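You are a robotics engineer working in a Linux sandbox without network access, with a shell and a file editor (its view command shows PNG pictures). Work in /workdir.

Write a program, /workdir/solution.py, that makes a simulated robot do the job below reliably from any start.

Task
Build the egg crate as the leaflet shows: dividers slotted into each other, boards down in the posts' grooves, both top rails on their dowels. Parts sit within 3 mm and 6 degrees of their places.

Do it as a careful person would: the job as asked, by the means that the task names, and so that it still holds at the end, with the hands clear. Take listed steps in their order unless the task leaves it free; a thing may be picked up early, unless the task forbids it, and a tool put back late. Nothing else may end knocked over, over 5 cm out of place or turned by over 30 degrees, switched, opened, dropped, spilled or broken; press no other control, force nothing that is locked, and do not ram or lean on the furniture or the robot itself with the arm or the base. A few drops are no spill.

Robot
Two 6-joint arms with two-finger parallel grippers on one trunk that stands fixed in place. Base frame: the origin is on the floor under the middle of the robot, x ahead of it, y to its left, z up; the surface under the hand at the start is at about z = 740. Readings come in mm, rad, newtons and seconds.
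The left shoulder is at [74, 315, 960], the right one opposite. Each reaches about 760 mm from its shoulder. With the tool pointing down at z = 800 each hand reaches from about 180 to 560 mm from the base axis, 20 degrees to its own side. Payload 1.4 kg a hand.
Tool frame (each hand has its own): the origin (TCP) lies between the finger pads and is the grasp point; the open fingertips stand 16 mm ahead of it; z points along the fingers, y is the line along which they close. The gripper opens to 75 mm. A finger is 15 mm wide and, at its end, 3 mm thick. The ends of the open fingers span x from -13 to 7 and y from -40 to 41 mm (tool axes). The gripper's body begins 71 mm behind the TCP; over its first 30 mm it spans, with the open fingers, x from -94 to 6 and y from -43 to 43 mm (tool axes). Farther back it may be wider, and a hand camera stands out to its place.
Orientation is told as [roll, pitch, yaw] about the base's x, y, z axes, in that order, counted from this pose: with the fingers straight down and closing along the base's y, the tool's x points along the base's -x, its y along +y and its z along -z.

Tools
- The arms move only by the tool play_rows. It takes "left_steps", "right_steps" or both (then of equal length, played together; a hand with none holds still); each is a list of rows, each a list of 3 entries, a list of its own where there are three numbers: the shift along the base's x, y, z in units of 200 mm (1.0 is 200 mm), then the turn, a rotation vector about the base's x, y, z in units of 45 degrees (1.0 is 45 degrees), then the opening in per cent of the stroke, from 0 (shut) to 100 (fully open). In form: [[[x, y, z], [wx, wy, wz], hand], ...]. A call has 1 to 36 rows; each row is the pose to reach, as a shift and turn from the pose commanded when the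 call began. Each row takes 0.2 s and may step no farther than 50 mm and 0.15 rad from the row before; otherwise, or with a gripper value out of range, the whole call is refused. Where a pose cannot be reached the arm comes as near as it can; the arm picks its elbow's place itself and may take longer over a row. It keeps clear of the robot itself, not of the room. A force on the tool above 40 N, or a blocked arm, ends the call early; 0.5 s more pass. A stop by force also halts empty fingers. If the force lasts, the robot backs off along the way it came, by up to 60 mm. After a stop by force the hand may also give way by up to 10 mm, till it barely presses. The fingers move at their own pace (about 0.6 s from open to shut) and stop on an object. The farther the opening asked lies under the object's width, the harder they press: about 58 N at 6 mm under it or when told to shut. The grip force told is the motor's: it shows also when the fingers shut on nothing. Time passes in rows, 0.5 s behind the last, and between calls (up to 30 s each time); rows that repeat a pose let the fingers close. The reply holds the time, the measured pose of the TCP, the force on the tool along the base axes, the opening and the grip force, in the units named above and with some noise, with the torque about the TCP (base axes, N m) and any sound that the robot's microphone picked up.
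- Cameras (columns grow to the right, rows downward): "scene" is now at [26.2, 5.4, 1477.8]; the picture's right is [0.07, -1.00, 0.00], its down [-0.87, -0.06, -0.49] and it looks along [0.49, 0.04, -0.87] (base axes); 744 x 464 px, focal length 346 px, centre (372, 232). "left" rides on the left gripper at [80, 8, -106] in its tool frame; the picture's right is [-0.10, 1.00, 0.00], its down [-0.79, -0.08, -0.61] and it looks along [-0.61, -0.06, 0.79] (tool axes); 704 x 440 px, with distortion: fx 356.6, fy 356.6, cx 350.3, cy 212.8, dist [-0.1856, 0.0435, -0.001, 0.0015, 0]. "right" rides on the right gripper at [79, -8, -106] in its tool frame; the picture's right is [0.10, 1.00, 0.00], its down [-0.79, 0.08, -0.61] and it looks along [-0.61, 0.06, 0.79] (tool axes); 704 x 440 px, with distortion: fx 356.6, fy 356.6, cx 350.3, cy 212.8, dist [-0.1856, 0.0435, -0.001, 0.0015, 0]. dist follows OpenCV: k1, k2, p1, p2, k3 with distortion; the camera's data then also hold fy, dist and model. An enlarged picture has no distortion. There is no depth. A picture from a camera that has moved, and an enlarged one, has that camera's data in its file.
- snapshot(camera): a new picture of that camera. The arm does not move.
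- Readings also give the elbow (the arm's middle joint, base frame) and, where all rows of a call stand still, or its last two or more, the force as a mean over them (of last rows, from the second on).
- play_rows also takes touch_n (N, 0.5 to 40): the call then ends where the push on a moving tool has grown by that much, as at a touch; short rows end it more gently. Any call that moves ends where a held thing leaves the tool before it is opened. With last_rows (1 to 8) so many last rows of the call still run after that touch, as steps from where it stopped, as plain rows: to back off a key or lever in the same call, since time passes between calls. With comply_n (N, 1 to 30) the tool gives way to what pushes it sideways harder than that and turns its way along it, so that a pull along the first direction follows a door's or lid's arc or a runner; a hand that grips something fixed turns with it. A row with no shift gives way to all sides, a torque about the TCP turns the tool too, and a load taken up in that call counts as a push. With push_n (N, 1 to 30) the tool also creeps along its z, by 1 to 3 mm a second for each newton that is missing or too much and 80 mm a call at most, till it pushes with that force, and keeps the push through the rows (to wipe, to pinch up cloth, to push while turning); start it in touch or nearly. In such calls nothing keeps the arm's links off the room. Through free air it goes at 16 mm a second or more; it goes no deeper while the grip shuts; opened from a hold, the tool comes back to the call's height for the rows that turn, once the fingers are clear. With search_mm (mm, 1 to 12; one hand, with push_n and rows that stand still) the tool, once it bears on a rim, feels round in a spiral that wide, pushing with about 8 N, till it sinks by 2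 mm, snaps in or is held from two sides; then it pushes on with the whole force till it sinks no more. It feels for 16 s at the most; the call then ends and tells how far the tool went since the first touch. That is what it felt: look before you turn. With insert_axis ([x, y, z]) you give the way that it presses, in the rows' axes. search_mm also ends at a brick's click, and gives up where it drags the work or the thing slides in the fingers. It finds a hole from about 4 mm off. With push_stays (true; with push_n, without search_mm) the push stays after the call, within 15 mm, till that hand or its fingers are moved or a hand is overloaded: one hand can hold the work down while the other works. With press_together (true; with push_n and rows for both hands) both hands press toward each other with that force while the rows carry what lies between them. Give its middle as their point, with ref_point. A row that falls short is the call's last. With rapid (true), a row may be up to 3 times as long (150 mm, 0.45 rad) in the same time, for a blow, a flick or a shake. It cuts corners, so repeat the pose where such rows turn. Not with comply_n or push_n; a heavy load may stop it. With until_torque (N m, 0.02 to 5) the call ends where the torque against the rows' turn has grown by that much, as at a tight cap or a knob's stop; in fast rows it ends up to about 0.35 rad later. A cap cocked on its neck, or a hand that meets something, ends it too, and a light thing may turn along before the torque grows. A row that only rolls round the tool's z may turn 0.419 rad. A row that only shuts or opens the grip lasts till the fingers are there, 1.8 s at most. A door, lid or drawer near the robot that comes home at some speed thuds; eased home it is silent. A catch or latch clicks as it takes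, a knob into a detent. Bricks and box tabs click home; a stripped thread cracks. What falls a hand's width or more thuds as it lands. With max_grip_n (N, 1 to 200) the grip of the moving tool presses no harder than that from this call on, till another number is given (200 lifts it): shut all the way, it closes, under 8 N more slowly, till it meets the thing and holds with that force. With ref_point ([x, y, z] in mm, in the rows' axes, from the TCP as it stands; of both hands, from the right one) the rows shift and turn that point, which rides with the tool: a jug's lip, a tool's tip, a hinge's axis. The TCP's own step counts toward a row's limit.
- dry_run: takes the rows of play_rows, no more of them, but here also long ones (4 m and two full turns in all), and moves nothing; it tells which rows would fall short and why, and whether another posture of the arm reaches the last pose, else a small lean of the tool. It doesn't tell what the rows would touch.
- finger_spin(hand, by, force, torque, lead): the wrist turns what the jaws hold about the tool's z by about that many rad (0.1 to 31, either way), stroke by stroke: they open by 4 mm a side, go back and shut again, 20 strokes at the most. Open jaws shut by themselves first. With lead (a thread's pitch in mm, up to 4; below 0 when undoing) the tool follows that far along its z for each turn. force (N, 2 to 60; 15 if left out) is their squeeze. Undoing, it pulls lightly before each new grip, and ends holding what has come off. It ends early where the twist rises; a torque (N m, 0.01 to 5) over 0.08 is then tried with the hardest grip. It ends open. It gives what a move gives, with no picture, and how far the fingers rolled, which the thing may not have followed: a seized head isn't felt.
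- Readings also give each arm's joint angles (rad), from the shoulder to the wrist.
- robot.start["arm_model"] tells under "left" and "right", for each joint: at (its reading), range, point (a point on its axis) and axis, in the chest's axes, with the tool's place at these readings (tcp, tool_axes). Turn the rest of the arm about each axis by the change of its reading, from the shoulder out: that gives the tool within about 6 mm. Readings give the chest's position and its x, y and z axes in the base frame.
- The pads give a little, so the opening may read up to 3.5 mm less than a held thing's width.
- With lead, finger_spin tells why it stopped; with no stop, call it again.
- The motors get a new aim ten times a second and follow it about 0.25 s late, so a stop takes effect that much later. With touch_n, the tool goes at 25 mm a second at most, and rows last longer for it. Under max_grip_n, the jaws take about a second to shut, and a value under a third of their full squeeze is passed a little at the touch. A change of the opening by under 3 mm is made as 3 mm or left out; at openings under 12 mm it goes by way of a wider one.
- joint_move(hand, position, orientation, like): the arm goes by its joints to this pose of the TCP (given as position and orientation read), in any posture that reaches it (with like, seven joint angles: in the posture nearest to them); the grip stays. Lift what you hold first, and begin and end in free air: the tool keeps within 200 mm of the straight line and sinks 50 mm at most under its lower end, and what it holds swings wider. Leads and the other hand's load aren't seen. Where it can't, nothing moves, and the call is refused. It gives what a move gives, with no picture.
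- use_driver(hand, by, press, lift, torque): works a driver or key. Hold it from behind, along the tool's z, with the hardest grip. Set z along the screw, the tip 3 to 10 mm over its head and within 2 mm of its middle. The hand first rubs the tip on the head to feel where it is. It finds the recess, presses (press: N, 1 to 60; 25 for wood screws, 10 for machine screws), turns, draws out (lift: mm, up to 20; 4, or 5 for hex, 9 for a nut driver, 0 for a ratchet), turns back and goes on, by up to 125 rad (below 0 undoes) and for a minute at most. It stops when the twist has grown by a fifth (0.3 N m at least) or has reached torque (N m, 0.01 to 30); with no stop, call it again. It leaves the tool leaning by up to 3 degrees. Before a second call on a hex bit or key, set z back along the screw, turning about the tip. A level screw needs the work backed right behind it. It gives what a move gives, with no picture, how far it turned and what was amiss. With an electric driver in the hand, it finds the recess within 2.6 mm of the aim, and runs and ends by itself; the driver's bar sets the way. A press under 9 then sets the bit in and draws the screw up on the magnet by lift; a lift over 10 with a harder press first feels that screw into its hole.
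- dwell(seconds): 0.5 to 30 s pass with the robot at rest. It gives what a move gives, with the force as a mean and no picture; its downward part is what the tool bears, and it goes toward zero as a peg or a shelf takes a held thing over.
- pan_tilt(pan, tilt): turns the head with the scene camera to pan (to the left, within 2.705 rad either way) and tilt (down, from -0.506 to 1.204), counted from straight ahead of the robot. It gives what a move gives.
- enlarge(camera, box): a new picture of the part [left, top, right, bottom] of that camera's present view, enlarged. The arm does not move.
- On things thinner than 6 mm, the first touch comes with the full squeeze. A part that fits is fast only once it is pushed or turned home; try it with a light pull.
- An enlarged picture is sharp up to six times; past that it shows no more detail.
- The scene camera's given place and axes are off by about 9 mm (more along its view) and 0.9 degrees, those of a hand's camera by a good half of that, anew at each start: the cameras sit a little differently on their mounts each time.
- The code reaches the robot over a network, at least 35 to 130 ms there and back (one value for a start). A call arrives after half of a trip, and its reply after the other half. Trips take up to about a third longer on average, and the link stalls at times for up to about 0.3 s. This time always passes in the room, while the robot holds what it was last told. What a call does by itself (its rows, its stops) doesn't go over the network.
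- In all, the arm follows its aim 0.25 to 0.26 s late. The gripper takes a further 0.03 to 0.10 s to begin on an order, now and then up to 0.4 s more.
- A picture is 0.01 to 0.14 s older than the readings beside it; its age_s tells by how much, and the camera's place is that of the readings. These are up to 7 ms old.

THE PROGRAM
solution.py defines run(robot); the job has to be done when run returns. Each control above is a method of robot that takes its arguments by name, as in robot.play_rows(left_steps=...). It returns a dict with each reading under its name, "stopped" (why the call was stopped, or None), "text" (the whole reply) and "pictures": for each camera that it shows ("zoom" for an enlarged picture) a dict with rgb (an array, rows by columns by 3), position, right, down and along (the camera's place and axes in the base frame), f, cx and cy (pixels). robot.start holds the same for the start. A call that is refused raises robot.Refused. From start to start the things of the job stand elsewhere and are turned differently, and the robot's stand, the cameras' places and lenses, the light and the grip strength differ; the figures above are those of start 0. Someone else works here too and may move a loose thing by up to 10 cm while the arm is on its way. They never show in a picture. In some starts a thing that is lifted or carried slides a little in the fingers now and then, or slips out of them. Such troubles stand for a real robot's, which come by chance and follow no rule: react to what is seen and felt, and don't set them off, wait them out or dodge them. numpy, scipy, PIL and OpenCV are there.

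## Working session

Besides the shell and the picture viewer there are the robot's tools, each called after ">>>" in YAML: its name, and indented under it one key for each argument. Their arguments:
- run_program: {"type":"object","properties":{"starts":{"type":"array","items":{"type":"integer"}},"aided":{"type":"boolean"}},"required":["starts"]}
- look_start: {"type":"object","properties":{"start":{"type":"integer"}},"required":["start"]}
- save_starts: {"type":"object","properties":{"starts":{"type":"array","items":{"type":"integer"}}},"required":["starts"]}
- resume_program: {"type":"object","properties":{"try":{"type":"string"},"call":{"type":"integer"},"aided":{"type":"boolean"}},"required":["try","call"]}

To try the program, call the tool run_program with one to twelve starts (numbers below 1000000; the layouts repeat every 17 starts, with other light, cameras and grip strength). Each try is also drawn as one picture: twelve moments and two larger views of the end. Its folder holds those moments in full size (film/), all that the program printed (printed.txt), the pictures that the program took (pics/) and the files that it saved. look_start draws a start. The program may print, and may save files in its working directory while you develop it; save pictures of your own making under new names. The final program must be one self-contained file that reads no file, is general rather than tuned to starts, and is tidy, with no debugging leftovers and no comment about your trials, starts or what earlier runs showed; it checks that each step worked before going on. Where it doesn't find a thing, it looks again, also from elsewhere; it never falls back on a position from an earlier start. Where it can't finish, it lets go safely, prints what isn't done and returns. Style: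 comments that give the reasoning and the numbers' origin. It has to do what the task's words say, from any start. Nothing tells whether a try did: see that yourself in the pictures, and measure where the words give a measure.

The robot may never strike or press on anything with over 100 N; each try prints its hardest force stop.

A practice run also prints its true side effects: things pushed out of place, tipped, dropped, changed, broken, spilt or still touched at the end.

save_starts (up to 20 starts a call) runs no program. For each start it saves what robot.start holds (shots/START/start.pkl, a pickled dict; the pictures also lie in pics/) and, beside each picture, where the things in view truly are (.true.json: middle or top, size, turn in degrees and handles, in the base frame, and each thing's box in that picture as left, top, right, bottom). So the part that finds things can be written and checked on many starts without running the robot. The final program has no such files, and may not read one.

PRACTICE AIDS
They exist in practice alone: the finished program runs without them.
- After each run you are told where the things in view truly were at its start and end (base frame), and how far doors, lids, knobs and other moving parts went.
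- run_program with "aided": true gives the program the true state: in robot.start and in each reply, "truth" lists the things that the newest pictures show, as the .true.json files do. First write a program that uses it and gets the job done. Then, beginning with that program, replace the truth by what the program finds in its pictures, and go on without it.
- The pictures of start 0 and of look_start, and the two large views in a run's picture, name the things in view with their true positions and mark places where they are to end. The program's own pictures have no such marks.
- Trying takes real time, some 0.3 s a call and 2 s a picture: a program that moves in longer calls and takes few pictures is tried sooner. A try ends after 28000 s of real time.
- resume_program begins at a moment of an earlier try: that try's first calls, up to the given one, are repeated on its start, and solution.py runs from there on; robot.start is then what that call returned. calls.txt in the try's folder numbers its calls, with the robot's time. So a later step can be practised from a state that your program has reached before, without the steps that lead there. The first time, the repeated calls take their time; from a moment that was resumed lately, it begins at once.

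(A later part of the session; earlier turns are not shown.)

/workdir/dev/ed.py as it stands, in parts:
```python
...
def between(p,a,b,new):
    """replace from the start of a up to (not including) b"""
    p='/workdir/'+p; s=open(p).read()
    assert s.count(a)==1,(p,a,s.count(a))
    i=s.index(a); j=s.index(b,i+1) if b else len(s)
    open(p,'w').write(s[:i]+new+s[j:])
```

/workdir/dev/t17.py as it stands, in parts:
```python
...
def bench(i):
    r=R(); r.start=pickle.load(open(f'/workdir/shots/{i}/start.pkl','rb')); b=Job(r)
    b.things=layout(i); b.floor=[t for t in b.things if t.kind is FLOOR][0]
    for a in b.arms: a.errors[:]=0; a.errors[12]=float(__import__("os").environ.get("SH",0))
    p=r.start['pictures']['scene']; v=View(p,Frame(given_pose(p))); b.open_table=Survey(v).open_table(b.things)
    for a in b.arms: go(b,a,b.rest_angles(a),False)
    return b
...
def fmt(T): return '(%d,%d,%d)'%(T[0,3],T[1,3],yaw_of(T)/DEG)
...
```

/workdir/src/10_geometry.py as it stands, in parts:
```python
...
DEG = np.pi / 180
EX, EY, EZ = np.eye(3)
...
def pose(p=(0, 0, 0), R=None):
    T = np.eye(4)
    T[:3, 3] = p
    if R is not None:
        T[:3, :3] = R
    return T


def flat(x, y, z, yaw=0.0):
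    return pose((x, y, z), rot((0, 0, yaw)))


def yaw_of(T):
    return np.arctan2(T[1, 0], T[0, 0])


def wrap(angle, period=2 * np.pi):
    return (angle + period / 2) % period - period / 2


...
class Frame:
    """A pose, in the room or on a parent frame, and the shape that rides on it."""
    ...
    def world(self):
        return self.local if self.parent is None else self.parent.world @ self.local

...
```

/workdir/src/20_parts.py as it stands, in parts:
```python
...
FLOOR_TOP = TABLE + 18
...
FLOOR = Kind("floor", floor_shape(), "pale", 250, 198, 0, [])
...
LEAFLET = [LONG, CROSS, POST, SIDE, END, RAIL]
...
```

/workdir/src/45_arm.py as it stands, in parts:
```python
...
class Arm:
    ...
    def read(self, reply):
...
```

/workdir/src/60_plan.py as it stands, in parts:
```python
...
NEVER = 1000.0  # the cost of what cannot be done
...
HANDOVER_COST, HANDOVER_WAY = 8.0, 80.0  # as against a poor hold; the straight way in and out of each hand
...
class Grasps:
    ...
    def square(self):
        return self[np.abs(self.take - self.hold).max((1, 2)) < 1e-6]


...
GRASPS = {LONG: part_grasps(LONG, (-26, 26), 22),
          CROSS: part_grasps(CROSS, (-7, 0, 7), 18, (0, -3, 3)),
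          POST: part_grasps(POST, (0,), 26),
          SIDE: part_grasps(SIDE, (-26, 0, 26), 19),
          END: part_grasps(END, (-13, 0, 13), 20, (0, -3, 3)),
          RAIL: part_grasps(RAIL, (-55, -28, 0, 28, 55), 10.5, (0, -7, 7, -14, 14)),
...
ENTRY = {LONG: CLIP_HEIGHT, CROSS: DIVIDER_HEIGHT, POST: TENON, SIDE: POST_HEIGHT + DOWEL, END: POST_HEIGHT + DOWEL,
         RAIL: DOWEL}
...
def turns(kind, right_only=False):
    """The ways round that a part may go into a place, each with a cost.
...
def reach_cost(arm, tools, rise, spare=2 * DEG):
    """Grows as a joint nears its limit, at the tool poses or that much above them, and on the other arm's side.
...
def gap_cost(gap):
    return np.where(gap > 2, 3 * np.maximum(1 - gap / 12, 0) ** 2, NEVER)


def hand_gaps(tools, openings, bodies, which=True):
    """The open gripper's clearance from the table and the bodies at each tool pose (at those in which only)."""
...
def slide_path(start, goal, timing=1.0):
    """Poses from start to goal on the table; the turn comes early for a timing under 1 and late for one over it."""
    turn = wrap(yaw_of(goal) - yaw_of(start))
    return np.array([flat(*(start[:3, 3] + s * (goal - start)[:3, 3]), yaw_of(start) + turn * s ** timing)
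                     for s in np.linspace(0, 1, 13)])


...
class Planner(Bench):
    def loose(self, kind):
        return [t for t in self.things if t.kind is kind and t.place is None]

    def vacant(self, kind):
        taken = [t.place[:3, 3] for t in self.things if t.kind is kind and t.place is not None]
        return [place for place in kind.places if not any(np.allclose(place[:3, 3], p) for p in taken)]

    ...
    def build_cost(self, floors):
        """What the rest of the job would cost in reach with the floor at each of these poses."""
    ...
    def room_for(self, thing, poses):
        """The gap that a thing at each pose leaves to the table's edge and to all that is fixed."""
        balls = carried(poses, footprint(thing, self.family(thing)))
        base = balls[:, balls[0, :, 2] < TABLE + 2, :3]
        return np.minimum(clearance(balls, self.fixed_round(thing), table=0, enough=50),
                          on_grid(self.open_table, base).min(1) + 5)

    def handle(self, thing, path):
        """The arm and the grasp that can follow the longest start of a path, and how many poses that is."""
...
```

```bash
cd /workdir && cat src/70_job.py | sed -n 330,600p
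```

```text
            if np.abs(measure @ miss).max() > 1.15 + 0.2 * patience:
                if np.linalg.norm(miss[:3]) > 5:
                    self.lower(arm, part, shifted(above @ part.local, EZ * 4))
                    arm.glide(shifted(above, EZ * 1.5), 40)
                patience += 1
                strained += arm.settle(above, measure) > 3 or patience > 5
                continue
            self.swing(arm, part, goal, rise, 3 if gate.height else 0.5)
            if gate.height or tries[stage]:
                self.lower(arm, part, shifted(goal, -EZ * (4.5 if gate.height else 2)), 3 + tries[stage])
            tries[stage], patience, strained = tries[stage] + 1, 0, 0
        return False

    def lift(self, arm, height):
        """Straight up, in short steps: long ones stray enough to take the neighbours along."""
        start = arm.hand.world
        for z in np.linspace(0, height, int(height / 13) + 2)[1:]:
            arm.follow(drawn_in(arm.line(arm.hand.world, shifted(start, EZ * z))), 40)

    def insert(self, arm, part, place):
        """Up to three goes from above; a part that others rest on is only pushed down, never drawn out."""
        kind = part.kind
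        buried = any(t.place is not None and LEAFLET.index(t.kind) > LEAFLET.index(kind) for t in self.things)
        for _ in range(3):
            start = shifted(self.opening(kind, place, gates(kind)[0]), EZ * 18)
            if self.entered(part) is None:
                self.travel(arm, arm.solve(start @ inv(part.local)))
            if self.thread(arm, part, place) or buried and self.entered(part) is not None:
                return
            self.lift(arm, max(-self.heights(part, start).min() - 6, 5))
            self.study(arm, part, self.floor, aside=True)
        raise Halt(f"the {part.name} does not go in")

    def seat(self, part):
        """Counts a part as built in if it sits well inside the task's 3 mm and 6 degrees of a place."""
        place = self.entered(part)
        if place is not None:
            goal = self.floor.world @ place
            off = twist_between(goal, part.world)
            off[3] *= self.tied() or part.kind is not LONG
            if np.linalg.norm(off[:3]) < 2.5 and np.linalg.norm(off[3:]) < 4.5 * DEG and self.heights(part, goal).max() < 3:
                part.attach(self.floor)
                part.place, part.fallen = place, False
        for placed in (t for t in self.things if t.place is not None):
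            placed.restless = placed.kind is LONG and not self.tied()
            tipping = doubt(0, (5 * placed.restless, 0, 0), pose(EZ * 3.5))
            placed.doubt = placed.wander = doubt(*PLAYS[placed.kind]) + tipping

    def release(self, arm, part):
        """Lets go of a part in its place, and sees whether it stays."""
        arm.play([arm.q] * 2)
        part.attach(self.floor)
        part.doubt = part.wander = doubt(0.8, (5 if part.kind is LONG else 1, 0.7, 0.7))
        self.let_go(arm)
        self.study(arm, part, self.floor, aside=True)
        self.withdraw(arm)
        views = self.study(arm, part, self.floor, aside=True)
        if part.kind is POST:
            self.turn_to_fit(part, views, upright=True)
        self.seat(part)

    def deliver(self, arm, planned=None):
        """Builds in the held part, or passes it to the other hand if it cannot be built in as it is held."""
        part, place = arm.held, self.entered(arm.held)
        if place is None:
            grasp = self.holding(arm)
            places, costs = self.deliveries(arm, part, grasp[None], lenient=True)
            costs = costs[:, 0] + oddness(part.kind, grasp.hold) - [3 * np.array_equal(p, planned) for p in places]
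            if costs.min() > HANDOVER_COST:
                cost, move = self.handover(arm, part, grasp)
                if cost < min(costs.min(), NEVER):
                    return self.hand_over(move)
            if costs.min() > 40:
                return self.set_aside(arm)
            place = places[costs.argmin()]
        self.watch(arm.partner)
        self.insert(arm, part, place)
        self.release(arm, part)

    # -- the whole
    def advance(self, kind):
        """Does the next thing that is needed to build in a part of this kind."""
        for arm in self.arms:
            if arm.held:
                return self.deliver(arm) if arm.held.kind is kind else self.set_aside(arm)
        for part in self.family(self.floor)[1:]:
            if part.kind is not kind and part.place is None and self.entered(part) is None:
                return self.clear_away(part)
        parts = [t for t in self.loose(kind) if t.fallen or t.parent is self.floor][:1] or self.loose(kind)
        move, stand = self.next_move(parts), parts[0].parent
        if move is None and stand and stand.kind in RACKS[:2] and all(stand is not s for s, _ in self.slid):
            path = self.stand_slide(stand)
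            if path is not None:
                self.slid.append((stand, path))
                return self.slide(stand, path)
        move = move or self.fetch(parts[0])
        if move is None:
            raise Halt(f"no {kind.name} is in reach")
        self.watch(move.arm.partner)
        self.pick(move)
        self.deliver(move.arm, move.place)

    def slide_back(self):
        stand, path = self.slid[-1]
        away = np.linalg.norm((path - stand.world)[:, :2, 3], axis=1)
        # If someone else has moved it since, it stays where they put it.
        if away.min() < 30:
            self.slide(stand, path[:away.argmin() + 1][::-1])
        self.slid.pop()

    def inspect(self):
        """With the hands clear, measures every part afresh from three sides."""
        for arm in self.arms:
            self.watch(arm)
        parts = self.family(self.floor)[1:]
        views = [self.view(arm, corners(self.floor, 40)) for arm in (None, *self.arms)]
        for part in parts:
            # A long divider can slide along its clips while most of its edges still fit.
            part.restless = part.kind is LONG
            part.doubt, part.wander = doubt(0.7, 0.8), doubt((0.7 + 10 * part.restless, 0.7, 0.7), 0.8)
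        self.look(views, self.floor)
        for part in parts:
            part.place = None
        for part in sorted(parts, key=lambda t: LEAFLET.index(t.kind)):
            count, share = support(self.marks, part)
            if count > 30 and share < 0.3:
                self.lose(part)
            else:
                self.seat(part)
        self.shaken = False

    def undone(self):
        return [kind for kind in LEAFLET if self.vacant(kind)]

    def build(self):
        while self.moves_left:
            self.moves_left -= 1
            while self.missing:
                self.find_fallen(self.missing[0])
            if self.work_place is None or np.abs(corners(self.floor) - self.work_place).max() > 40:
                path = self.floor_slide()
                # With no good place for it, the floor stays, and the parts are handed over as needed.
                if path is not None:
                    self.slide(self.floor, path)
                self.work_place = corners(self.floor)
            if self.shaken:
                self.inspect()
            elif self.undone():
                self.advance(self.undone()[0])
            elif self.slid:
                self.slide_back()
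            else:
                self.inspect()
                if not self.undone():
                    return

    # -- after trouble
    def get_clear(self):
        """Brings both hands out of the work; only a part that is truly held stays in the fingers."""
        reply = self.robot.dwell(seconds=1.0)
        for arm in self.arms:
            arm.read(reply)
            if arm.has_lost():
                self.lose(arm.held)
                arm.held = None
        for arm in sorted(self.arms, key=lambda a: a.held is not None):
            if not arm.in_step:
                arm.synchronise()
            if arm.held is None and arm.grip == 0:
                self.let_go(arm)
            if arm.held is None and self.gaps(arm, arm.q[None])[0] < 20:
                self.withdraw(arm)
            elif arm.held and self.entered(arm.held) is not None:
                self.lift(arm, ENTRY[arm.held.kind] + 5)
        for arm in sorted(self.arms, key=lambda a: a.held is not None):
            self.park(arm)

    def recover(self, trouble):
        self.errand[0].mishaps.append(self.errand[1])
        self.shaken = len(self.family(self.floor)) > 1
        self.get_clear()
        for arm in self.arms:
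            # A wrong fit may have spoilt the estimate of the arm's errors, so it is trusted less.
            arm.doubt += FIRST_DOUBT / 20
            if arm.held:
                arm.held.doubt = arm.held.doubt + 20 * arm.held.wander
                self.study(arm, arm.held)
        self.take_stock(getattr(trouble, "thing", None))

    def bears_out(self, part, views, loose, least):
        """Fits a missing part's edges, and tells whether so large a share of them shows."""
        screens = self.things + [part, self.trunk]
        self.turn_to_fit(part, views)
        hunt(views, [part], screens, part, loose, self.rng)
        count, share = support(fit(views, [part], screens, {part: loose}, (2, 1))[0])
        return count > 40 and share > least

    def find_fallen(self, part):
        """Looks for a missing part from the head, and then with a hand from one side after another."""
        kind, last, chart = part.kind, part.world, height_chart(self.things)
        for arm in self.arms:
            self.park(arm)
        clues = [self.clues(self.view(), kind)]
        for reach in (80, 80, 160, 300):
            spot = (locate(kind, clues, chart, last, reach, self.rng)[0] @ kind.middle)[:3, 3]
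            views = [self.view(None, spot + box_points(np.full(3, -110), np.full(3, 110), 1e3) * (1, 1, 0.3))]
            clues.append(self.clues(views[0], kind))
            part.local, score = locate(kind, [clues[0], clues[-1]], chart, last, reach, self.rng)
            # On the open table one view is enough, and a hand would see nothing there to tell its own place by.
            if score > 1 and part.over_table()[3] < 9:
                part.rest_on_table()
                if self.bears_out(part, views, part.doubt, 0.65):
                    break
            arm, goal = self.overlook(spot, [c.view.camera.world[:3, 2] for c in clues])
            arm.open_to(STROKE)
            self.travel(arm, goal)
            views.append(self.view(arm))
            with suppress(Changed):
                self.look(views[::-1])
            views[1].camera = Frame(arm.camera.world)
            clues.append(self.clues(views[1], kind))
            part.local, score = locate(kind, clues[1:], chart, last, reach, self.rng)
            if score > 0.5 and self.bears_out(part, views, doubt(1.5, 1.5, kind.middle), 0.5):
                break
            self.park(arm)
        else:
            part.local = last
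            raise Halt(f"the {part.name} could not be found")
        self.adopt(part)
        self.seat(part)

    def abandon(self, arm):
        """Lays a held part aside or, failing that, lowers it where it is till it touches, and lets go."""
        if arm.held:
            with suppress(*self.troubles):
                self.set_aside(arm)
        if arm.held:
            with suppress(*self.troubles):
                down = shifted(arm.hand.world, EZ * (TABLE - corners(arm.held)[:, 2].min()))
                arm.play(drawn_in(arm.line(arm.hand.world, down)), touch_n=15)
            self.let_go(arm)
            self.withdraw(arm)

    def finish(self):
        """Lets go of whatever is still held, takes the hands away and tells what is left."""
        for step in (self.get_clear, *[partial(self.abandon, arm) for arm in self.arms], self.get_clear):
            with suppress(*self.troubles):
                step()
        left = [f"{len(self.vacant(kind))} {kind.name}" for kind in self.undone()]
        print("Not built in: " + ", ".join(left) if left else "The crate is built.")


def run(robot):
    job, trouble = Job(robot), None
    for _ in range(14):
        try:
            if not job.ready:
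                job.prepare()
            elif trouble:
                job.recover(trouble)
            job.build()
            break
        except job.troubles as why:
            print("Trouble:", why)
            trouble = why
    job.finish()
```

```bash
cd /workdir && export OMP_NUM_THREADS=1 && cat dev/base.py | head -30 && cat > dev/t24.py <<'EOF'
__name__='x'
exec(open('/workdir/dev/t17.py').read())
b=bench(int(sys.argv[1]))
print('floor',fmt(b.floor.world))
for t in b.things:
    if t.parent is None: print(t.name,fmt(t.world))
self=b; thing=b.floor
yaw = yaw_of(self.floor.world)
goals = np.array([flat(x, y, FLOOR_TOP, yaw + wrap(a * DEG - yaw, np.pi)) for x in range(300, 521, 20)
                  for y in range(-80, 141, 20) for a in range(-105, 16, 15)])
start=thing.world
goals = np.concatenate([[start], goals])
room = self.room_for(thing, goals)
least = min(12, room[0] - 3)
print('room0',room[0],'n',(room>least).sum())
goals, room = goals[room > least], room[room > least]
w=self.build_cost(goals)
print('finite',(w<NEVER).sum())
for k in np.argsort(w)[:25]:
    out=[]
    for timing in (1,2.5,.4):
        path = slide_path(start, goals[k], timing)
        out.append((round(float(self.room_for(thing, path).min())), int(self.handle(thing, path)[2])))
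    print(fmt(goals[k]),round(w[k],1),round(room[k]),out)
EOF
SH=-12 python3 dev/t24.py 2; SH=0 python3 dev/t24.py 2 | head -20
```

```text
import json,pickle,time,glob,sys
for f in sorted(glob.glob('/workdir/src/*.py')): exec(compile(open(f).read(),f,'exec'))
np.set_printoptions(precision=2,suppress=True,linewidth=170)
def load(p):
    d=json.load(open(p+'.json')); d['rgb']=cv2.imread(p+'.png')[:,:,::-1].copy(); return d
def draw(view,marks,scale=1):
    im=cv2.resize(view.rgb[:,:,::-1],None,fx=scale,fy=scale,interpolation=cv2.INTER_LINEAR).copy()
    if view.blind is not None:
        b=cv2.resize(view.blind,im.shape[1::-1],interpolation=cv2.INTER_NEAREST)>0; im[b]=im[b]*.7+(70,0,0)
    m=[m for m in marks if m.view is view]
    if m:
        m=m[0]
        w=m.residuals(1.)[1] if hasattr(m,'sure') else np.ones(len(m.uv))
        for p,ww in zip(m.uv,w):
            cv2.circle(im,tuple((((p+.5)*scale-.5)*8).round().astype(int)),6,(0,255,0) if ww>.15 else (255,0,255),-1,cv2.LINE_AA,3)
    return im
KINDS={'egg crate floor':(FLOOR,758),'corner post':(POST,756),'long divider':(LONG,748),'long side board':(SIDE,748),'end board':(END,748),'top rail':(RAIL,740),'cross divider':(CROSS,748)}
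def truth_things(t):
    T=[Thing(KINDS[x['name']][0],flat(*x['centre'][:2],KINDS[x['name']][1],x['yaw']*DEG)) for x in t if x['name'] in KINDS]
    for r in RACKS:
        ps=[p for p in T if p.kind in [k for k,_ in r.stock]]
        if len(ps)!=len(r.stock): continue
        c=np.mean([p.world[:2,3] for p in ps],0)
        yaw=yaw_of(ps[0].world) if r.name!='post block' else yaw_of(max(ps,key=lambda p:p.world[1,3]).world)+QUARTER
        rk=Thing(r,flat(*c,740,yaw)); T.append(rk)
        for p in ps: p.attach(rk)
    return T
def layout(i): return truth_things(pickle.load(open('/workdir/dev/layouts.pkl','rb'))[i%17])
floor (577,64,3)
floor (577,64,3)
top rail (360,76,69)
top rail (339,-225,86)
short stand (440,301,-51)
long stand (492,-209,-57)
post block (641,411,-103)
room0 30.70575530851885 n 56
finite 0
(420,40,89) 1016.8 19 [(1, 13), (4, 13), (3, 13)]
(460,40,-14) 1020.3 15 [(15, 13), (15, 13), (15, 13)]
(440,40,89) 1020.4 21 [(0, 13), (-2, 13), (0, 13)]
(460,60,-14) 1022.0 15 [(15, 13), (15, 13), (11, 13)]
(480,40,-59) 1025.3 15 [(-1, 13), (0, 13), (0, 13)]
(460,40,89) 1028.7 21 [(0, 13), (3, 13), (0, 13)]
(460,60,14) 1039.2 15 [(15, 13), (15, 13), (15, 13)]
(460,40,14) 1040.2 15 [(15, 13), (15, 13), (15, 13)]
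(460,20,14) 1042.9 15 [(15, 13), (15, 13), (15, 13)]
(460,20,-75) 2013.7 12 [(-1, 13), (-3, 13), (1, 13)]
(460,40,-75) 2014.4 19 [(-1, 13), (1, 13), (7, 13)]
(480,40,-75) 2016.4 23 [(-3, 13), (5, 13), (0, 13)]
(440,40,0) 2017.5 15 [(15, 13), (15, 13), (15, 13)]
(440,60,0) 2017.7 15 [(15, 13), (15, 13), (15, 13)]
(480,40,-14) 2018.5 29 [(27, 13), (29, 13), (16, 13)]
(440,20,0) 2018.9 15 [(15, 13), (15, 13), (15, 13)]
(500,40,-75) 2018.9 21 [(0, 13), (-1, 13), (5, 13)]
(480,60,-14) 2019.1 18 [(15, 13), (18, 13), (10, 13)]
(520,60,-59) 2020.0 18 [(2, 13), (2, 13), (7, 13)]
(500,60,-75) 2021.3 12 [(0, 13), (2, 13), (11, 13)]
(480,40,89) 2024.1 21 [(0, 13), (3, 13), (5, 13)]
(500,60,-14) 2025.9 14 [(12, 13), (14, 13), (7, 13)]
(500,40,-14) 2027.0 31 [(26, 13), (31, 13), (16, 13)]
(520,40,-75) 2027.2 15 [(0, 13), (0, 13), (0, 13)]
(500,40,89) 2030.5 21 [(0, 13), (0, 13), (2, 13)]
floor (577,64,3)
floor (577,64,3)
top rail (360,76,69)
top rail (339,-225,86)
short stand (440,301,-51)
long stand (492,-209,-57)
post block (641,411,-103)
room0 30.70575530851885 n 56
finite 4
(460,60,-14) 26.5 15 [(15, 13), (15, 13), (11, 13)]
(460,40,-14) 28.3 15 [(15, 13), (15, 13), (15, 13)]
(480,40,-14) 31.6 29 [(27, 13), (29, 13), (16, 13)]
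(480,60,-14) 32.3 18 [(15, 13), (18, 13), (10, 13)]
(420,40,89) 1014.2 19 [(1, 13), (4, 13), (3, 13)]
(440,40,89) 1017.0 21 [(0, 13), (-2, 13), (0, 13)]
(480,40,-59) 1017.7 15 [(-1, 13), (0, 13), (0, 13)]
(460,40,-75) 1017.8 19 [(-1, 13), (1, 13), (7, 13)]
(460,20,-75) 1020.1 12 [(-1, 13), (-3, 13), (1, 13)]
(460,40,89) 1020.5 21 [(0, 13), (3, 13), (0, 13)]
(440,60,0) 1022.5 15 [(15, 13), (15, 13), (15, 13)]
```

```bash
cd /workdir && cat src/40_kinematics.py
```

```text
# ----------------------------------------------------------------------------
# The arm's geometry. Joints, alike for both arms and all 0 with the upper arm upright and the rest
# ahead: turn about z, three pitches about y, the wrist's swing about z, the roll about the tool.
# Lengths and ranges are those of robot.start["arm_model"].
# ----------------------------------------------------------------------------
LINKS = np.array([(0, 0, 0), (20, 0, 0), (0, 0, 264), (245, 0, 60), (74, 0, 0), (0, 0, 0)], float)
AXES = [2, 1, 1, 1, 2, 0]
FLANGE = pose((166.3, 0, -44), [(0, 0, 1), (0, 1, 0), (-1, 0, 0)])
# The turn stops where the arm would pass the trunk. The elbow stops 26 degrees short of straight:
# beyond that the robot bends it by itself, by about a degree at each call.
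LOW = np.array([-110, -88, -50, -88, -88, -118]) * DEG
HIGH = np.array([110, 118, 84, 88, 88, 118]) * DEG
DOWN = np.diag([-1.0, 1.0, -1.0])  # the tool's axes at orientation [0, 0, 0]


def about(axis, angle):
    """Poses that turn about a coordinate axis, for angles of any array shape."""
    T = np.tile(np.eye(4), (*np.shape(angle), 1, 1))
    i, j = (axis + 1) % 3, (axis + 2) % 3
    T[..., i, i] = T[..., j, j] = np.cos(angle)
    T[..., j, i] = np.sin(angle)
    T[..., i, j] = -np.sin(angle)
    return T


def chain(shoulder, q):
    """The poses of the six links and of the tool."""
    frames, T = [], shoulder
    for i in range(6):
        T = T @ pose(LINKS[i]) @ about(AXES[i], q[..., i])
        frames.append(T)
    return frames + [T @ FLANGE]


def joints_for(shoulder, tool):
    """The joint angles, elbow up, for tool poses; out of reach the elbow comes out beyond its range."""
    T = inv(shoulder) @ tool @ inv(FLANGE)
    x, y, z = np.moveaxis(T[..., :3, 3], -1, 0)
    turn = np.arctan2(y, x)
    R = about(2, -turn) @ T
    # The pitch is counted from straight down, so that it never has to wrap.
    pitch = QUARTER + np.arctan2(-R[..., 0, 0], -R[..., 2, 0])
    swing = np.arcsin(np.clip(R[..., 1, 0], -1, 1))
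    roll = np.arctan2(-R[..., 1, 2], R[..., 1, 1])
    out = np.hypot(x, y) - LINKS[1, 0] - LINKS[4, 0] * np.cos(pitch)
    up = z + LINKS[4, 0] * np.sin(pitch)
    upper, fore = LINKS[2, 2], np.linalg.norm(LINKS[3])
    cosine = (out ** 2 + up ** 2 - upper ** 2 - fore ** 2) / (2 * upper * fore)
    bend = np.arccos(np.clip(cosine, -1, 1)) - np.maximum(cosine - 1, 0)
    lean = np.arctan2(out, up) - np.arctan2(fore * np.sin(bend), upper + fore * np.cos(bend))
    elbow = bend - np.arctan2(LINKS[3, 0], LINKS[3, 2])
    return np.stack([turn, lean, elbow, pitch - lean - elbow, swing, roll], -1)


def headroom(q):
    """How far the nearest joint is from the end of its range; a stretched elbow needs 1 degree a mm."""
    return np.minimum((q - LOW) * [1, 1, 0.5, 1, 1, 1], HIGH - q).min(-1)


def drawn_in(q):
    """Joint angles with an overstretched elbow bent into its range; the tool keeps its direction."""
    excess = np.maximum(LOW[2] - q[..., 2:3], 0)
    return np.clip(q + excess * [0, -0.5, 1, -0.5, 0, 0], LOW, HIGH)


def point_slopes(frames, points):
    """The velocities of points on the tool for each joint: points by 3 by 6."""
    axes = np.array([T[:3, axis] for T, axis in zip(frames, AXES)])
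    origins = np.array([T[:3, 3] for T in frames[:6]])
    return np.cross(axes, np.reshape(points, (-1, 1, 3)) - origins).transpose(0, 2, 1)


def tool_pose(p, heading, tilt):
    """Fingers down and leaning by tilt towards the heading; the camera is on the other side."""
    return pose(p, rot((0, 0, heading)) @ rot((0, -tilt, 0)) @ DOWN)


# ----------------------------------------------------------------------------
# The gripper's outline in the tool's axes, measured in pictures of the hands
# ----------------------------------------------------------------------------
STROKE, TIP = 75.0, 16.0
# A finger is a plate, straight on the camera's side at x = 7: z, its far edge's x, its thickness.
FINGER = np.array([(TIP, -7, 2.0), (-11, -28, 6.0), (-40, -52, 17), (-52, -68, 21.5), (-65, -92, 23.3), (-73, -94, 23.3)])


@cache
def gripper_balls(opening):
    """Balls (x, y, z, radius) that cover the hand, small and close together at the fingertips."""
    balls = []
    for z in (16, 12, 8, 3, -2, -8, -14, -21, -28, -36, -45, -55):
        far, thick = (np.interp(-z, -FINGER[:, 0], FINGER[:, k]) for k in (1, 2))
        for x in np.linspace(far, 7, 4 if z > 0 else 6):
            balls += [(x, side * (opening / 2 + y), z, 0) for side in (-1, 1) for y in (0, thick)]
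    wide = max(opening / 2 + 12, 32)
    balls += [(x, y, -78, 14) for x in (-82, -57, -31, -5) for y in np.linspace(-wide, wide, 4)]
    balls += [(-44, 0, z, 42) for z in (-120, -160, -200)]
    balls += [(x, 0, -120, 10) for x in (15, 35, 55)] + [(85, 0, -112, 22)]
    return np.array(balls)


def arm_balls(frames):
    """Balls that cover the upper arm and the forearm."""
    shoulder, elbow, wrist = (frames[i][..., :3, 3] for i in (1, 2, 3))
    centres = [a + (b - a) * s for a, b in ((shoulder, elbow), (elbow, wrist)) for s in (0.25, 0.5, 0.75, 1)]
    centres = np.stack(centres, -2)
    return np.concatenate([centres, np.full((*centres.shape[:-1], 1), 55.0)], -1)


def carried(tools, balls):
    """Balls in the tool's axes, brought to tool poses."""
    centres = balls[:, :3] @ np.swapaxes(tools[..., :3, :3], -1, -2) + tools[..., None, :3, 3]
    return np.concatenate([centres, np.broadcast_to(balls[:, 3:], (*centres.shape[:-1], 1))], -1)


def clearance(balls, bodies, table=TABLE, enough=30.0):
    """The smallest gap between each set of balls and the table or the bodies' boxes."""
    row = balls.reshape(-1, 4)
    gap = np.minimum(row[:, 2] - row[:, 3] - table, enough)
    for body in bodies:
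        T, boxes = body.world, body.shape.boxes
        lo, hi = boxes[:, 0].min(0), boxes[:, 1].max(0)
        local = (row[:, :3] - T[:3, 3]) @ T[:3, :3]
        near = np.flatnonzero((np.maximum(lo - local, local - hi).max(1) < row[:, 3] + enough))
        for lo, hi in boxes if len(near) else []:
            beyond = np.maximum(lo - local[near], local[near] - hi)
            distance = np.linalg.norm(np.maximum(beyond, 0), axis=1) + np.minimum(beyond.max(1), 0)
            gap[near] = np.minimum(gap[near], distance - row[near, 3])
    return gap.reshape(balls.shape[:-1]).min(-1)


def finger_corners(opening, side, rows):
    return np.array([(x, side * (opening / 2 + y), z) for z, far, thick in FINGER[rows]
                     for x in (far, 7) for y in (0, thick)])


def fingers_shape(opening):
    """The fingertips' outline as the hand's own camera sees it: the near outer edge and the pad's far edge."""
    shape = Shape()
    for side in (-1, 1):
        outer = [(7, thick, z) for z, _, thick in FINGER[:2]]
        inner = [(7, 0, TIP)] + [(far, 0, z) for z, far, _ in FINGER[:2]]
        for line in (outer, inner):
            line = (np.array(line) + (0, opening / 2 + 0.25, 0)) * (1, side, 1)
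            shape.edges += [(a, b, EX, EX, False) for a, b in zip(line, line[1:])]
    return shape


# Boxes that cover the arm in pictures: (link, corner, corner). The first is the gripper's slide.
COVERS = [(link, box_points(np.array(lo, float), np.array(hi, float), 25)) for link, lo, hi in [
    (6, (-96, -46, -95), (7, 46, -63)), (6, (-76, -32, -170), (-12, 32, -90)), (6, (-20, -20, -138), (108, 20, -92)),
    (3, (-40, -42, -45), (112, 42, 95)), (2, (-45, -52, -45), (285, 52, 105)), (1, (-50, -58, -60), (50, 58, 310))]]
```

```bash
cd /workdir && export OMP_NUM_THREADS=1 && sed -n 260,300p src/60_plan.py && cat > dev/t25.py <<'EOF'
__name__='x'
exec(open('/workdir/dev/t17.py').read())
self=b=bench(int(sys.argv[1]))
floors=np.array([flat(460,40,FLOOR_TOP,-14*DEG),flat(460,60,FLOOR_TOP,-14*DEG),flat(480,40,FLOOR_TOP,-14*DEG)])
level = pose(EZ * FLOOR_TOP)
built = [Frame(level, FLOOR.shape)]
for kind in LEAFLET:
    grasps, parts, places = GRASPS[kind].square(), self.loose(kind), self.vacant(kind)
    print(kind.name)
    for arm in self.arms:
        picks = np.reshape([reach_cost(arm, t.world @ grasps.hold, 20) for t in parts], (-1, len(grasps.hold)))
        print(' ',arm.name,'picks',picks.min(1))
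        for j,place in enumerate(places):
            best=np.full(len(floors),NEVER)
            for turn,_ in turns(kind):
                tools = place @ turn @ grasps.hold
                cost = grasps.cost + gap_cost(hand_gaps(level @ tools, grasps.opening, built))
                put = reach_cost(arm, floors[:, None] @ tools, ENTRY[kind] + 10)
                best=np.minimum(best,(cost+put).min(1))
            print('     put',j,best)
    built += [Frame(level @ place, kind.shape) for place in kind.places]
EOF
SH=-12 python3 dev/t25.py 2; grep -n "errors" src/45_arm.py | head -20
```

```text
    def deliveries(self, arm, part, grasps, lenient=False):
        """The places that come next for a part, and by place and grasp the cost of putting it there."""
        kind = part.kind
        way, places, costs = self.passages(kind), [], []
        for place, (turn, extra) in product(self.vacant(kind)[:1 if kind is CROSS else None], turns(kind)):
            places.append(place @ turn)
            tools = self.floor.world @ place @ turn @ way @ grasps.hold
            cost = extra + reach_cost(arm, tools, 8, (1 if lenient else 3) * DEG).max(0)
            gaps = hand_gaps(tools[-1], grasps.opening, self.obstacles(part), cost < NEVER)
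            costs.append(cost + gap_cost(gaps + 4 * lenient))
        return places, np.array(costs)

    def pickings(self, part, count=6):
        """The cheapest few pinches of each free arm for a part as it lies, as (cost, move)."""
        grasps, around, options = pinches(part.kind), self.obstacles(part), []
        tools = part.world @ grasps.take
        # The hand comes from above, and the pads can turn only what lies free under it.
        grasps, tools = grasps[tools[:, 2, 2] < -0.45], tools[tools[:, 2, 2] < -0.45]
        for arm in self.free_arms():
            cost = grasps.cost + reach_cost(arm, tools, 20) + 3 * (1 + tools[:, 2, 2])
            found = []
            for some in np.array_split(np.argsort(cost)[:(cost < NEVER).sum()], 20):
                # The fingertips may touch what the part lies on.
                gaps = hand_gaps(tools[some] @ pose(-EZ * 4), grasps.opening[some], around)
                for g, gap in zip(some[gaps > 2], gaps[gaps > 2]):
                    held = tools[g] @ inv(grasps.hold[g])
                    rising = carried(np.array([shifted(held, EZ * z) for z in (6, 40, 80)]), outline_balls(part))
                    cost[g] += gap_cost(gap) + 6 * (clearance(rising, around, table=0).min() < 0)
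                    found.append((cost[g], Move(arm, part, grasps[g])))
                if len(found) > 10 * count:
                    break
            options += sorted(found, key=lambda option: option[0])[:count]
        return options

    def fetch(self, part):
        """A move for a part that no grasp for building reaches: some pinch, to be followed by a handover if need be."""
        options = []
        for cost, move in self.pickings(part):
            direct = self.deliveries(move.arm, part, move.grasp[None])[1].min() + oddness(part.kind, move.grasp.hold)
            options.append((cost + min(direct, self.handover(move.arm, part, move.grasp)[0]), move))
        return cheapest_of(options)[1]
long divider
  left picks [0. 0.]
     put 0 [0.58 0.49 0.65]
     put 1 [0.46 0.42 0.58]
  right picks [1000. 1000.]
     put 0 [0.96 1.16 1.13]
     put 1 [1.78 2.22 2.06]
cross divider
  left picks [3.76 3.54 4.09]
     put 0 [1.12 0.89 2.28]
     put 1 [0.37 0.34 0.51]
     put 2 [1000. 1000. 1000.]
  right picks [0. 0. 0.]
     put 0 [1.25 1.49 1.61]
     put 1 [0.77 0.9  0.94]
     put 2 [2.01 2.16 2.38]
post
  left picks [2.56 0.31 0.04 0.  ]
     put 0 [1.11 1.02 1.31]
     put 1 [0. 0. 0.]
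     put 2 [0.11 0.05 0.16]
     put 3 [1.97 1.67 2.63]
  right picks [1000. 1000. 1000. 1000.]
     put 0 [1000. 1000. 1000.]
     put 1 [1.22 1.67 1.39]
     put 2 [0.05 0.09 0.1 ]
     put 3 [1.18 1.34 1.41]
side board
  left picks [0. 0.]
     put 0 [0.98 0.87 1.12]
     put 1 [0.59 0.56 0.68]
  right picks [1000. 1000.]
     put 0 [0.81 0.98 0.98]
     put 1 [1000. 1000. 1000.]
end board
  left picks [   5.02 1000.  ]
     put 0 [0.07 0.04 0.15]
     put 1 [1000. 1000. 1000.]
  right picks [0.14 0.9 ]
     put 0 [0.59 0.69 0.69]
     put 1 [   4.62    6.48 1000.  ]
top rail
  left picks [0.   0.65]
     put 0 [0.01 0.   0.06]
     put 1 [1000. 1000. 1000.]
  right picks [0. 0.]
     put 0 [0.43 0.57 0.57]
     put 1 [2.41 2.54 3.47]
15:# The readings' errors are estimated from pictures as the work goes on: joint offsets, sag per N m,
42:        self.errors = np.zeros(24)
43:        self.errors[9] = 0.4 * DEG
55:    def bias(self, q, errors):
56:        return errors[:6] + errors[6:12] * gravity_torques(chain(self.shoulder, q)) + self.slack
58:    def links(self, q, errors=None):
60:        errors = self.errors if errors is None else errors
61:        frames = chain(nudge(self.shoulder, errors[12:18]), q + self.bias(q, errors))
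62:        return frames[:6] + [nudge(frames[6], errors[18:])]
65:        return joints_for(nudge(self.shoulder, self.errors[12:18]), tools @ inv(nudge(np.eye(4), self.errors[18:])))
70:        return q - self.bias(q - self.errors[:6], self.errors)
74:        return np.array([twist_between(here, self.links(self.q, self.errors + 1e-4 * e)[-1])
89:            self.errors = self.errors + gain @ twist_between(self.links(self.q)[-1], self.hand.local)
```

```bash
cd /workdir && export OMP_NUM_THREADS=1 && cat dev/ed.py && python3 - <<'EOF'
exec(open('dev/ed.py').read())
between('src/60_plan.py','''            table = np.full((len(parts), len(places), len(floors)), NEVER)
''','''            total = total + np.min(''','''            # A place that neither arm reaches is bad enough to rule a pose out if there is any other.
            table = np.full((len(parts), len(places), len(floors)), NEVER / 10)
            for arm in self.arms:
                picks = np.reshape([reach_cost(arm, t.world @ grasps.hold, 20) for t in parts], (-1, len(grasps.hold)))
                # A part that is out of reach will be brought nearer on its side, or handed over from the other.
                for pick, part in zip(picks, parts):
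                    if pick.min() >= NEVER and part.world[1, 3] * arm.side > 0:
                        pick[:] = 0
                picks = np.minimum(picks, 3 * HANDOVER_COST)
                for (j, place), (turn, extra) in product(enumerate(places), turns(kind)):
                    tools = place @ turn @ grasps.hold
                    cost = extra + grasps.cost + gap_cost(hand_gaps(level @ tools, grasps.opening, built))
                    some = np.flatnonzero(cost < NEVER)
                    put = cost[some] + reach_cost(arm, floors[:, None] @ tools[some], ENTRY[kind] + 10)
                    table[:, j] = np.minimum(table[:, j], (picks[:, None, some] + put).min(2, initial=NEVER))
''')
EOF
sed -n '/def build_cost/,/return total/p' src/60_plan.py; (SH=-12 python3 dev/t17.py 2 0 1 3 4 5 6 7 8 > dev/o1.txt 2>&1 &) ; SH=-12 python3 dev/t17.py 9 10 11 12 13 14 15 16 > dev/o2.txt 2>&1; sleep 20; cat dev/o1.txt dev/o2.txt
```

```text
def sub(p,*pairs):
    p='/workdir/'+p; s=open(p).read()
    for a,b in zip(pairs[::2],pairs[1::2]):
        assert s.count(a)==1,(p,a,s.count(a))
        s=s.replace(a,b)
    open(p,'w').write(s)
def between(p,a,b,new):
    """replace from the start of a up to (not including) b"""
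    p='/workdir/'+p; s=open(p).read()
    assert s.count(a)==1,(p,a,s.count(a))
    i=s.index(a); j=s.index(b,i+1) if b else len(s)
    open(p,'w').write(s[:i]+new+s[j:])
    def build_cost(self, floors):
        """What the rest of the job would cost in reach with the floor at each of these poses."""
        # The fingers need about 30 mm between the crate and the trunk.
        nearest = carried(floors, outline_balls(self.floor, 1e3))[..., 0].min(1)
        total, level = gap_cost(nearest - self.trunk.shape.boxes[0, 1, 0] - 30), pose(EZ * FLOOR_TOP)
        built = [Frame(level, FLOOR.shape)]
        for kind in LEAFLET:
            grasps, parts, places = GRASPS[kind].square(), self.loose(kind), self.vacant(kind)
            # A place that neither arm reaches is bad enough to rule a pose out if there is any other.
            table = np.full((len(parts), len(places), len(floors)), NEVER / 10)
            for arm in self.arms:
                picks = np.reshape([reach_cost(arm, t.world @ grasps.hold, 20) for t in parts], (-1, len(grasps.hold)))
                # A part that is out of reach will be brought nearer on its side, or handed over from the other.
                for pick, part in zip(picks, parts):
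                    if pick.min() >= NEVER and part.world[1, 3] * arm.side > 0:
                        pick[:] = 0
                picks = np.minimum(picks, 3 * HANDOVER_COST)
                for (j, place), (turn, extra) in product(enumerate(places), turns(kind)):
                    tools = place @ turn @ grasps.hold
                    cost = extra + grasps.cost + gap_cost(hand_gaps(level @ tools, grasps.opening, built))
                    some = np.flatnonzero(cost < NEVER)
                    put = cost[some] + reach_cost(arm, floors[:, None] @ tools[some], ENTRY[kind] + 10)
                    table[:, j] = np.minimum(table[:, j], (picks[:, None, some] + put).min(2, initial=NEVER))
            total = total + np.min([sum((table[i, j] for j, i in enumerate(order)), np.zeros(len(floors)))
                                    for order in permutations(range(len(parts)), len(places))], 0)
            built += [Frame(level @ place, kind.shape) for place in kind.places]
        return total
2 to:l0.9 fl:l0.3(460,40,-14) lo:l0.4 lo:l0.4 cr:r0.8 cr:r0.5 cr:r1.0 po:l1.0 po:l1.0 po:l1.6 po:l0.0 po:l1.3 si:l0.8 si:l0.6 en:r2.5/3 en:r3.3/3 to:l0.0 to:r1.6 left 0 t 16.8
0 to:r1.0 fl:r0.5(460,0,150) lo:l0.6 lo:l0.6 cr:r0.5 cr:r0.5 cr:r0.3 po:l1.3 po:l1.3 po:l1.6 po:l0.8 si:l0.8 si:l0.8 en:r2.0/3 to:r1.1 lo:r0.0(432,-290,-81) en:r1.0 to:r1.0 to:r0.3 lo:r0.0(512,-250,-81) left 0 t 22.1
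1 fl:l0.0(400,100,149) lo:l0.3 lo:l0.3 cr:r0.8 cr:r0.8 cr:r0.5 po:l1.6 po:l0.8 po:l1.0 po:l1.3 si:l0.3 si:l0.3 en:r1.3 en:r3.3/3 to:r1.0 to:r0.6 left 0 t 14.0
3 to:r0.9 fl:l0.3(420,20,-45) lo:l0.4 lo:l0.4 cr:r0.5 cr:r0.3 cr:r0.3 po:l1.0 po:l0.8 po:l0.5 po:l1.0 si:l0.6 si:l0.6 en:r0.8 en:r3.0/3 to:r0.3 to:r0.5 left 0 t 18.0
4 fl:r0.0(340,0,0) lo:l0.3 lo:l0.3 cr:r0.3 cr:r0.1 cr:r0.3 po:l0.1 po:l0.5 po:l1.6 po:l1.0 si:l0.6 si:l0.3 en:r0.0 en:r0.8 to:r0.0 to:r0.3 left 0 t 16.2
5 to:l1.2 fl:l0.3(380,0,105) lo:l0.4 lo:l0.3 cr:r0.3 cr:r0.1 cr:r0.3 po:l0.3 po:l0.8 po:l1.3 po:l0.5 si:l0.8 si:l0.3 en:r1.9/3 to:r0.9 lo:r0.0(407,-262,-83) en:r0.5 to:r0.0 to:l0.3 lo:r0.0(507,-242,-83) left 0 t 22.6
6 to:l1.0 to:r0.9 fl:l0.1(360,0,-90) lo:l0.3 lo:l0.3 cr:r0.3 cr:r2.3/3 to:r0.9 lo:r0.9(402,-261,-73) cr:r0.1 po:l1.0 po:l0.3 po:l0.1 po:l0.5 si:l0.3 si:l0.8 en:r1.0 en:r0.0 to:l0.1 to:r0.0 lo:r0.9(602,-201,-73) left 0 t 25.4
7 fl:l0.0(340,20,-179) lo:l0.3 lo:l0.3 cr:r0.3 cr:r0.3 cr:r0.1 po:l0.1 po:l0.1 po:l0.8 po:l0.0 si:l0.3 si:l0.6 en:r0.8 en:r0.0 to:r0.5 to:r3.8/14 left 0 t 16.3
8 to:r1.2 fl:l0.0(400,20,-29) lo:l0.3 lo:l0.3 cr:r0.5 cr:r0.3 cr:r0.3 po:l0.8 po:l0.3 po:l0.5 po:l1.0 si:l0.6 si:l0.4 en:r2.0/3 to:r0.9 lo:r0.0(408,-319,-90) en:r0.8 to:r0.1 to:r0.5 lo:r0.0(508,-319,-90) left 0 t 25.0
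9 to:l1.0 to:r1.0 fl:l0.0(380,60,149) lo:l0.3 lo:l0.3 cr:r0.5 cr:r0.3 cr:r0.3 po:l0.5 po:l0.5 po:l0.5 po:l0.5 si:l0.3 si:l0.4 en:r0.8 en:r0.3 to:r0.5 to:l0.1 left 0 t 25.1
10 to:r0.9 to:r1.0 fl:l0.3(400,0,135) lo:l0.4 lo:l0.4 cr:r0.3 cr:r0.3 cr:r0.3 po:l1.0 po:l1.3 po:l1.3 po:l0.8 si:l0.6 si:l0.4 en:r2.3/3 lo:r0.0(403,-263,-93) en:r0.5 to:r0.3 to:r0.3 lo:r0.0(523,-243,-93) left 0 t 23.6
11 to:r0.9 fl:r0.0(360,0,90) lo:l0.3 lo:l0.3 cr:r0.5 cr:r0.3 cr:r3.0/3 po:l0.0 po:l0.3 po:l1.0 po:l0.1 si:l0.8 si:l0.3 to:r0.9 lo:r0.6(411,-277,-71) en:r0.0 en:r0.8 to:r0.0 to:r0.8 lo:r0.6(591,-317,-71) left 0 t 21.0
12 fl:l0.1(420,40,150) lo:l0.3 lo:l0.3 cr:r0.5 cr:r0.5 cr:r0.3 po:l1.0 po:l1.6 po:l1.0 po:l0.5 si:l0.4 si:l0.6 to:r0.9 to:r0.9 lo:r0.5(404,-252,-78) en:r1.0 en:r0.5 to:r0.8 to:r0.3 lo:r0.5(524,-192,-78) left 0 t 22.4
13 fl:l0.0(440,40,149) lo:l0.4 lo:l0.4 cr:r0.5 cr:r0.5 cr:r0.3 po:l0.8 po:l0.5 po:l1.0 po:l1.0 si:l0.6 si:l0.6 en:r2.3/3 to:r0.9 lo:r0.0(400,-241,-83) en:r1.0 to:r0.3 to:r5.0/14 lo:r0.0(500,-221,-83) left 0 t 20.7
14 fl:l0.0(380,20,-45) lo:l0.3 lo:l0.3 cr:r0.3 cr:r0.3 to:r0.9 lo:r0.9(412,-264,-85) cr:r0.3 po:l0.8 po:l0.5 po:l0.5 po:l0.8 si:l0.4 si:l0.4 en:r0.3 en:r0.3 to:r0.3 to:r0.3 lo:r0.9(572,-204,-85) left 0 t 22.3
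15 fl:l0.1(340,20,0) lo:l0.3 lo:l0.3 cr:r0.3 cr:r0.1 cr:r0.3 po:l0.8 po:l0.3 po:l0.8 po:l0.1 si:l0.6 si:l0.3 en:r0.1 en:r1.0 to:r3.8/14 to:r0.5 left 0 t 15.8
16 fl:l0.1(420,20,135) lo:l0.4 lo:l0.4 cr:r0.5 cr:r0.5 cr:r0.3 po:l1.0 po:l1.0 po:l1.6 po:l0.5 si:l0.6 si:l0.4 en:r1.3 en:r3.3/3 to:r0.5 to:r0.3 left 0 t 14.9
```

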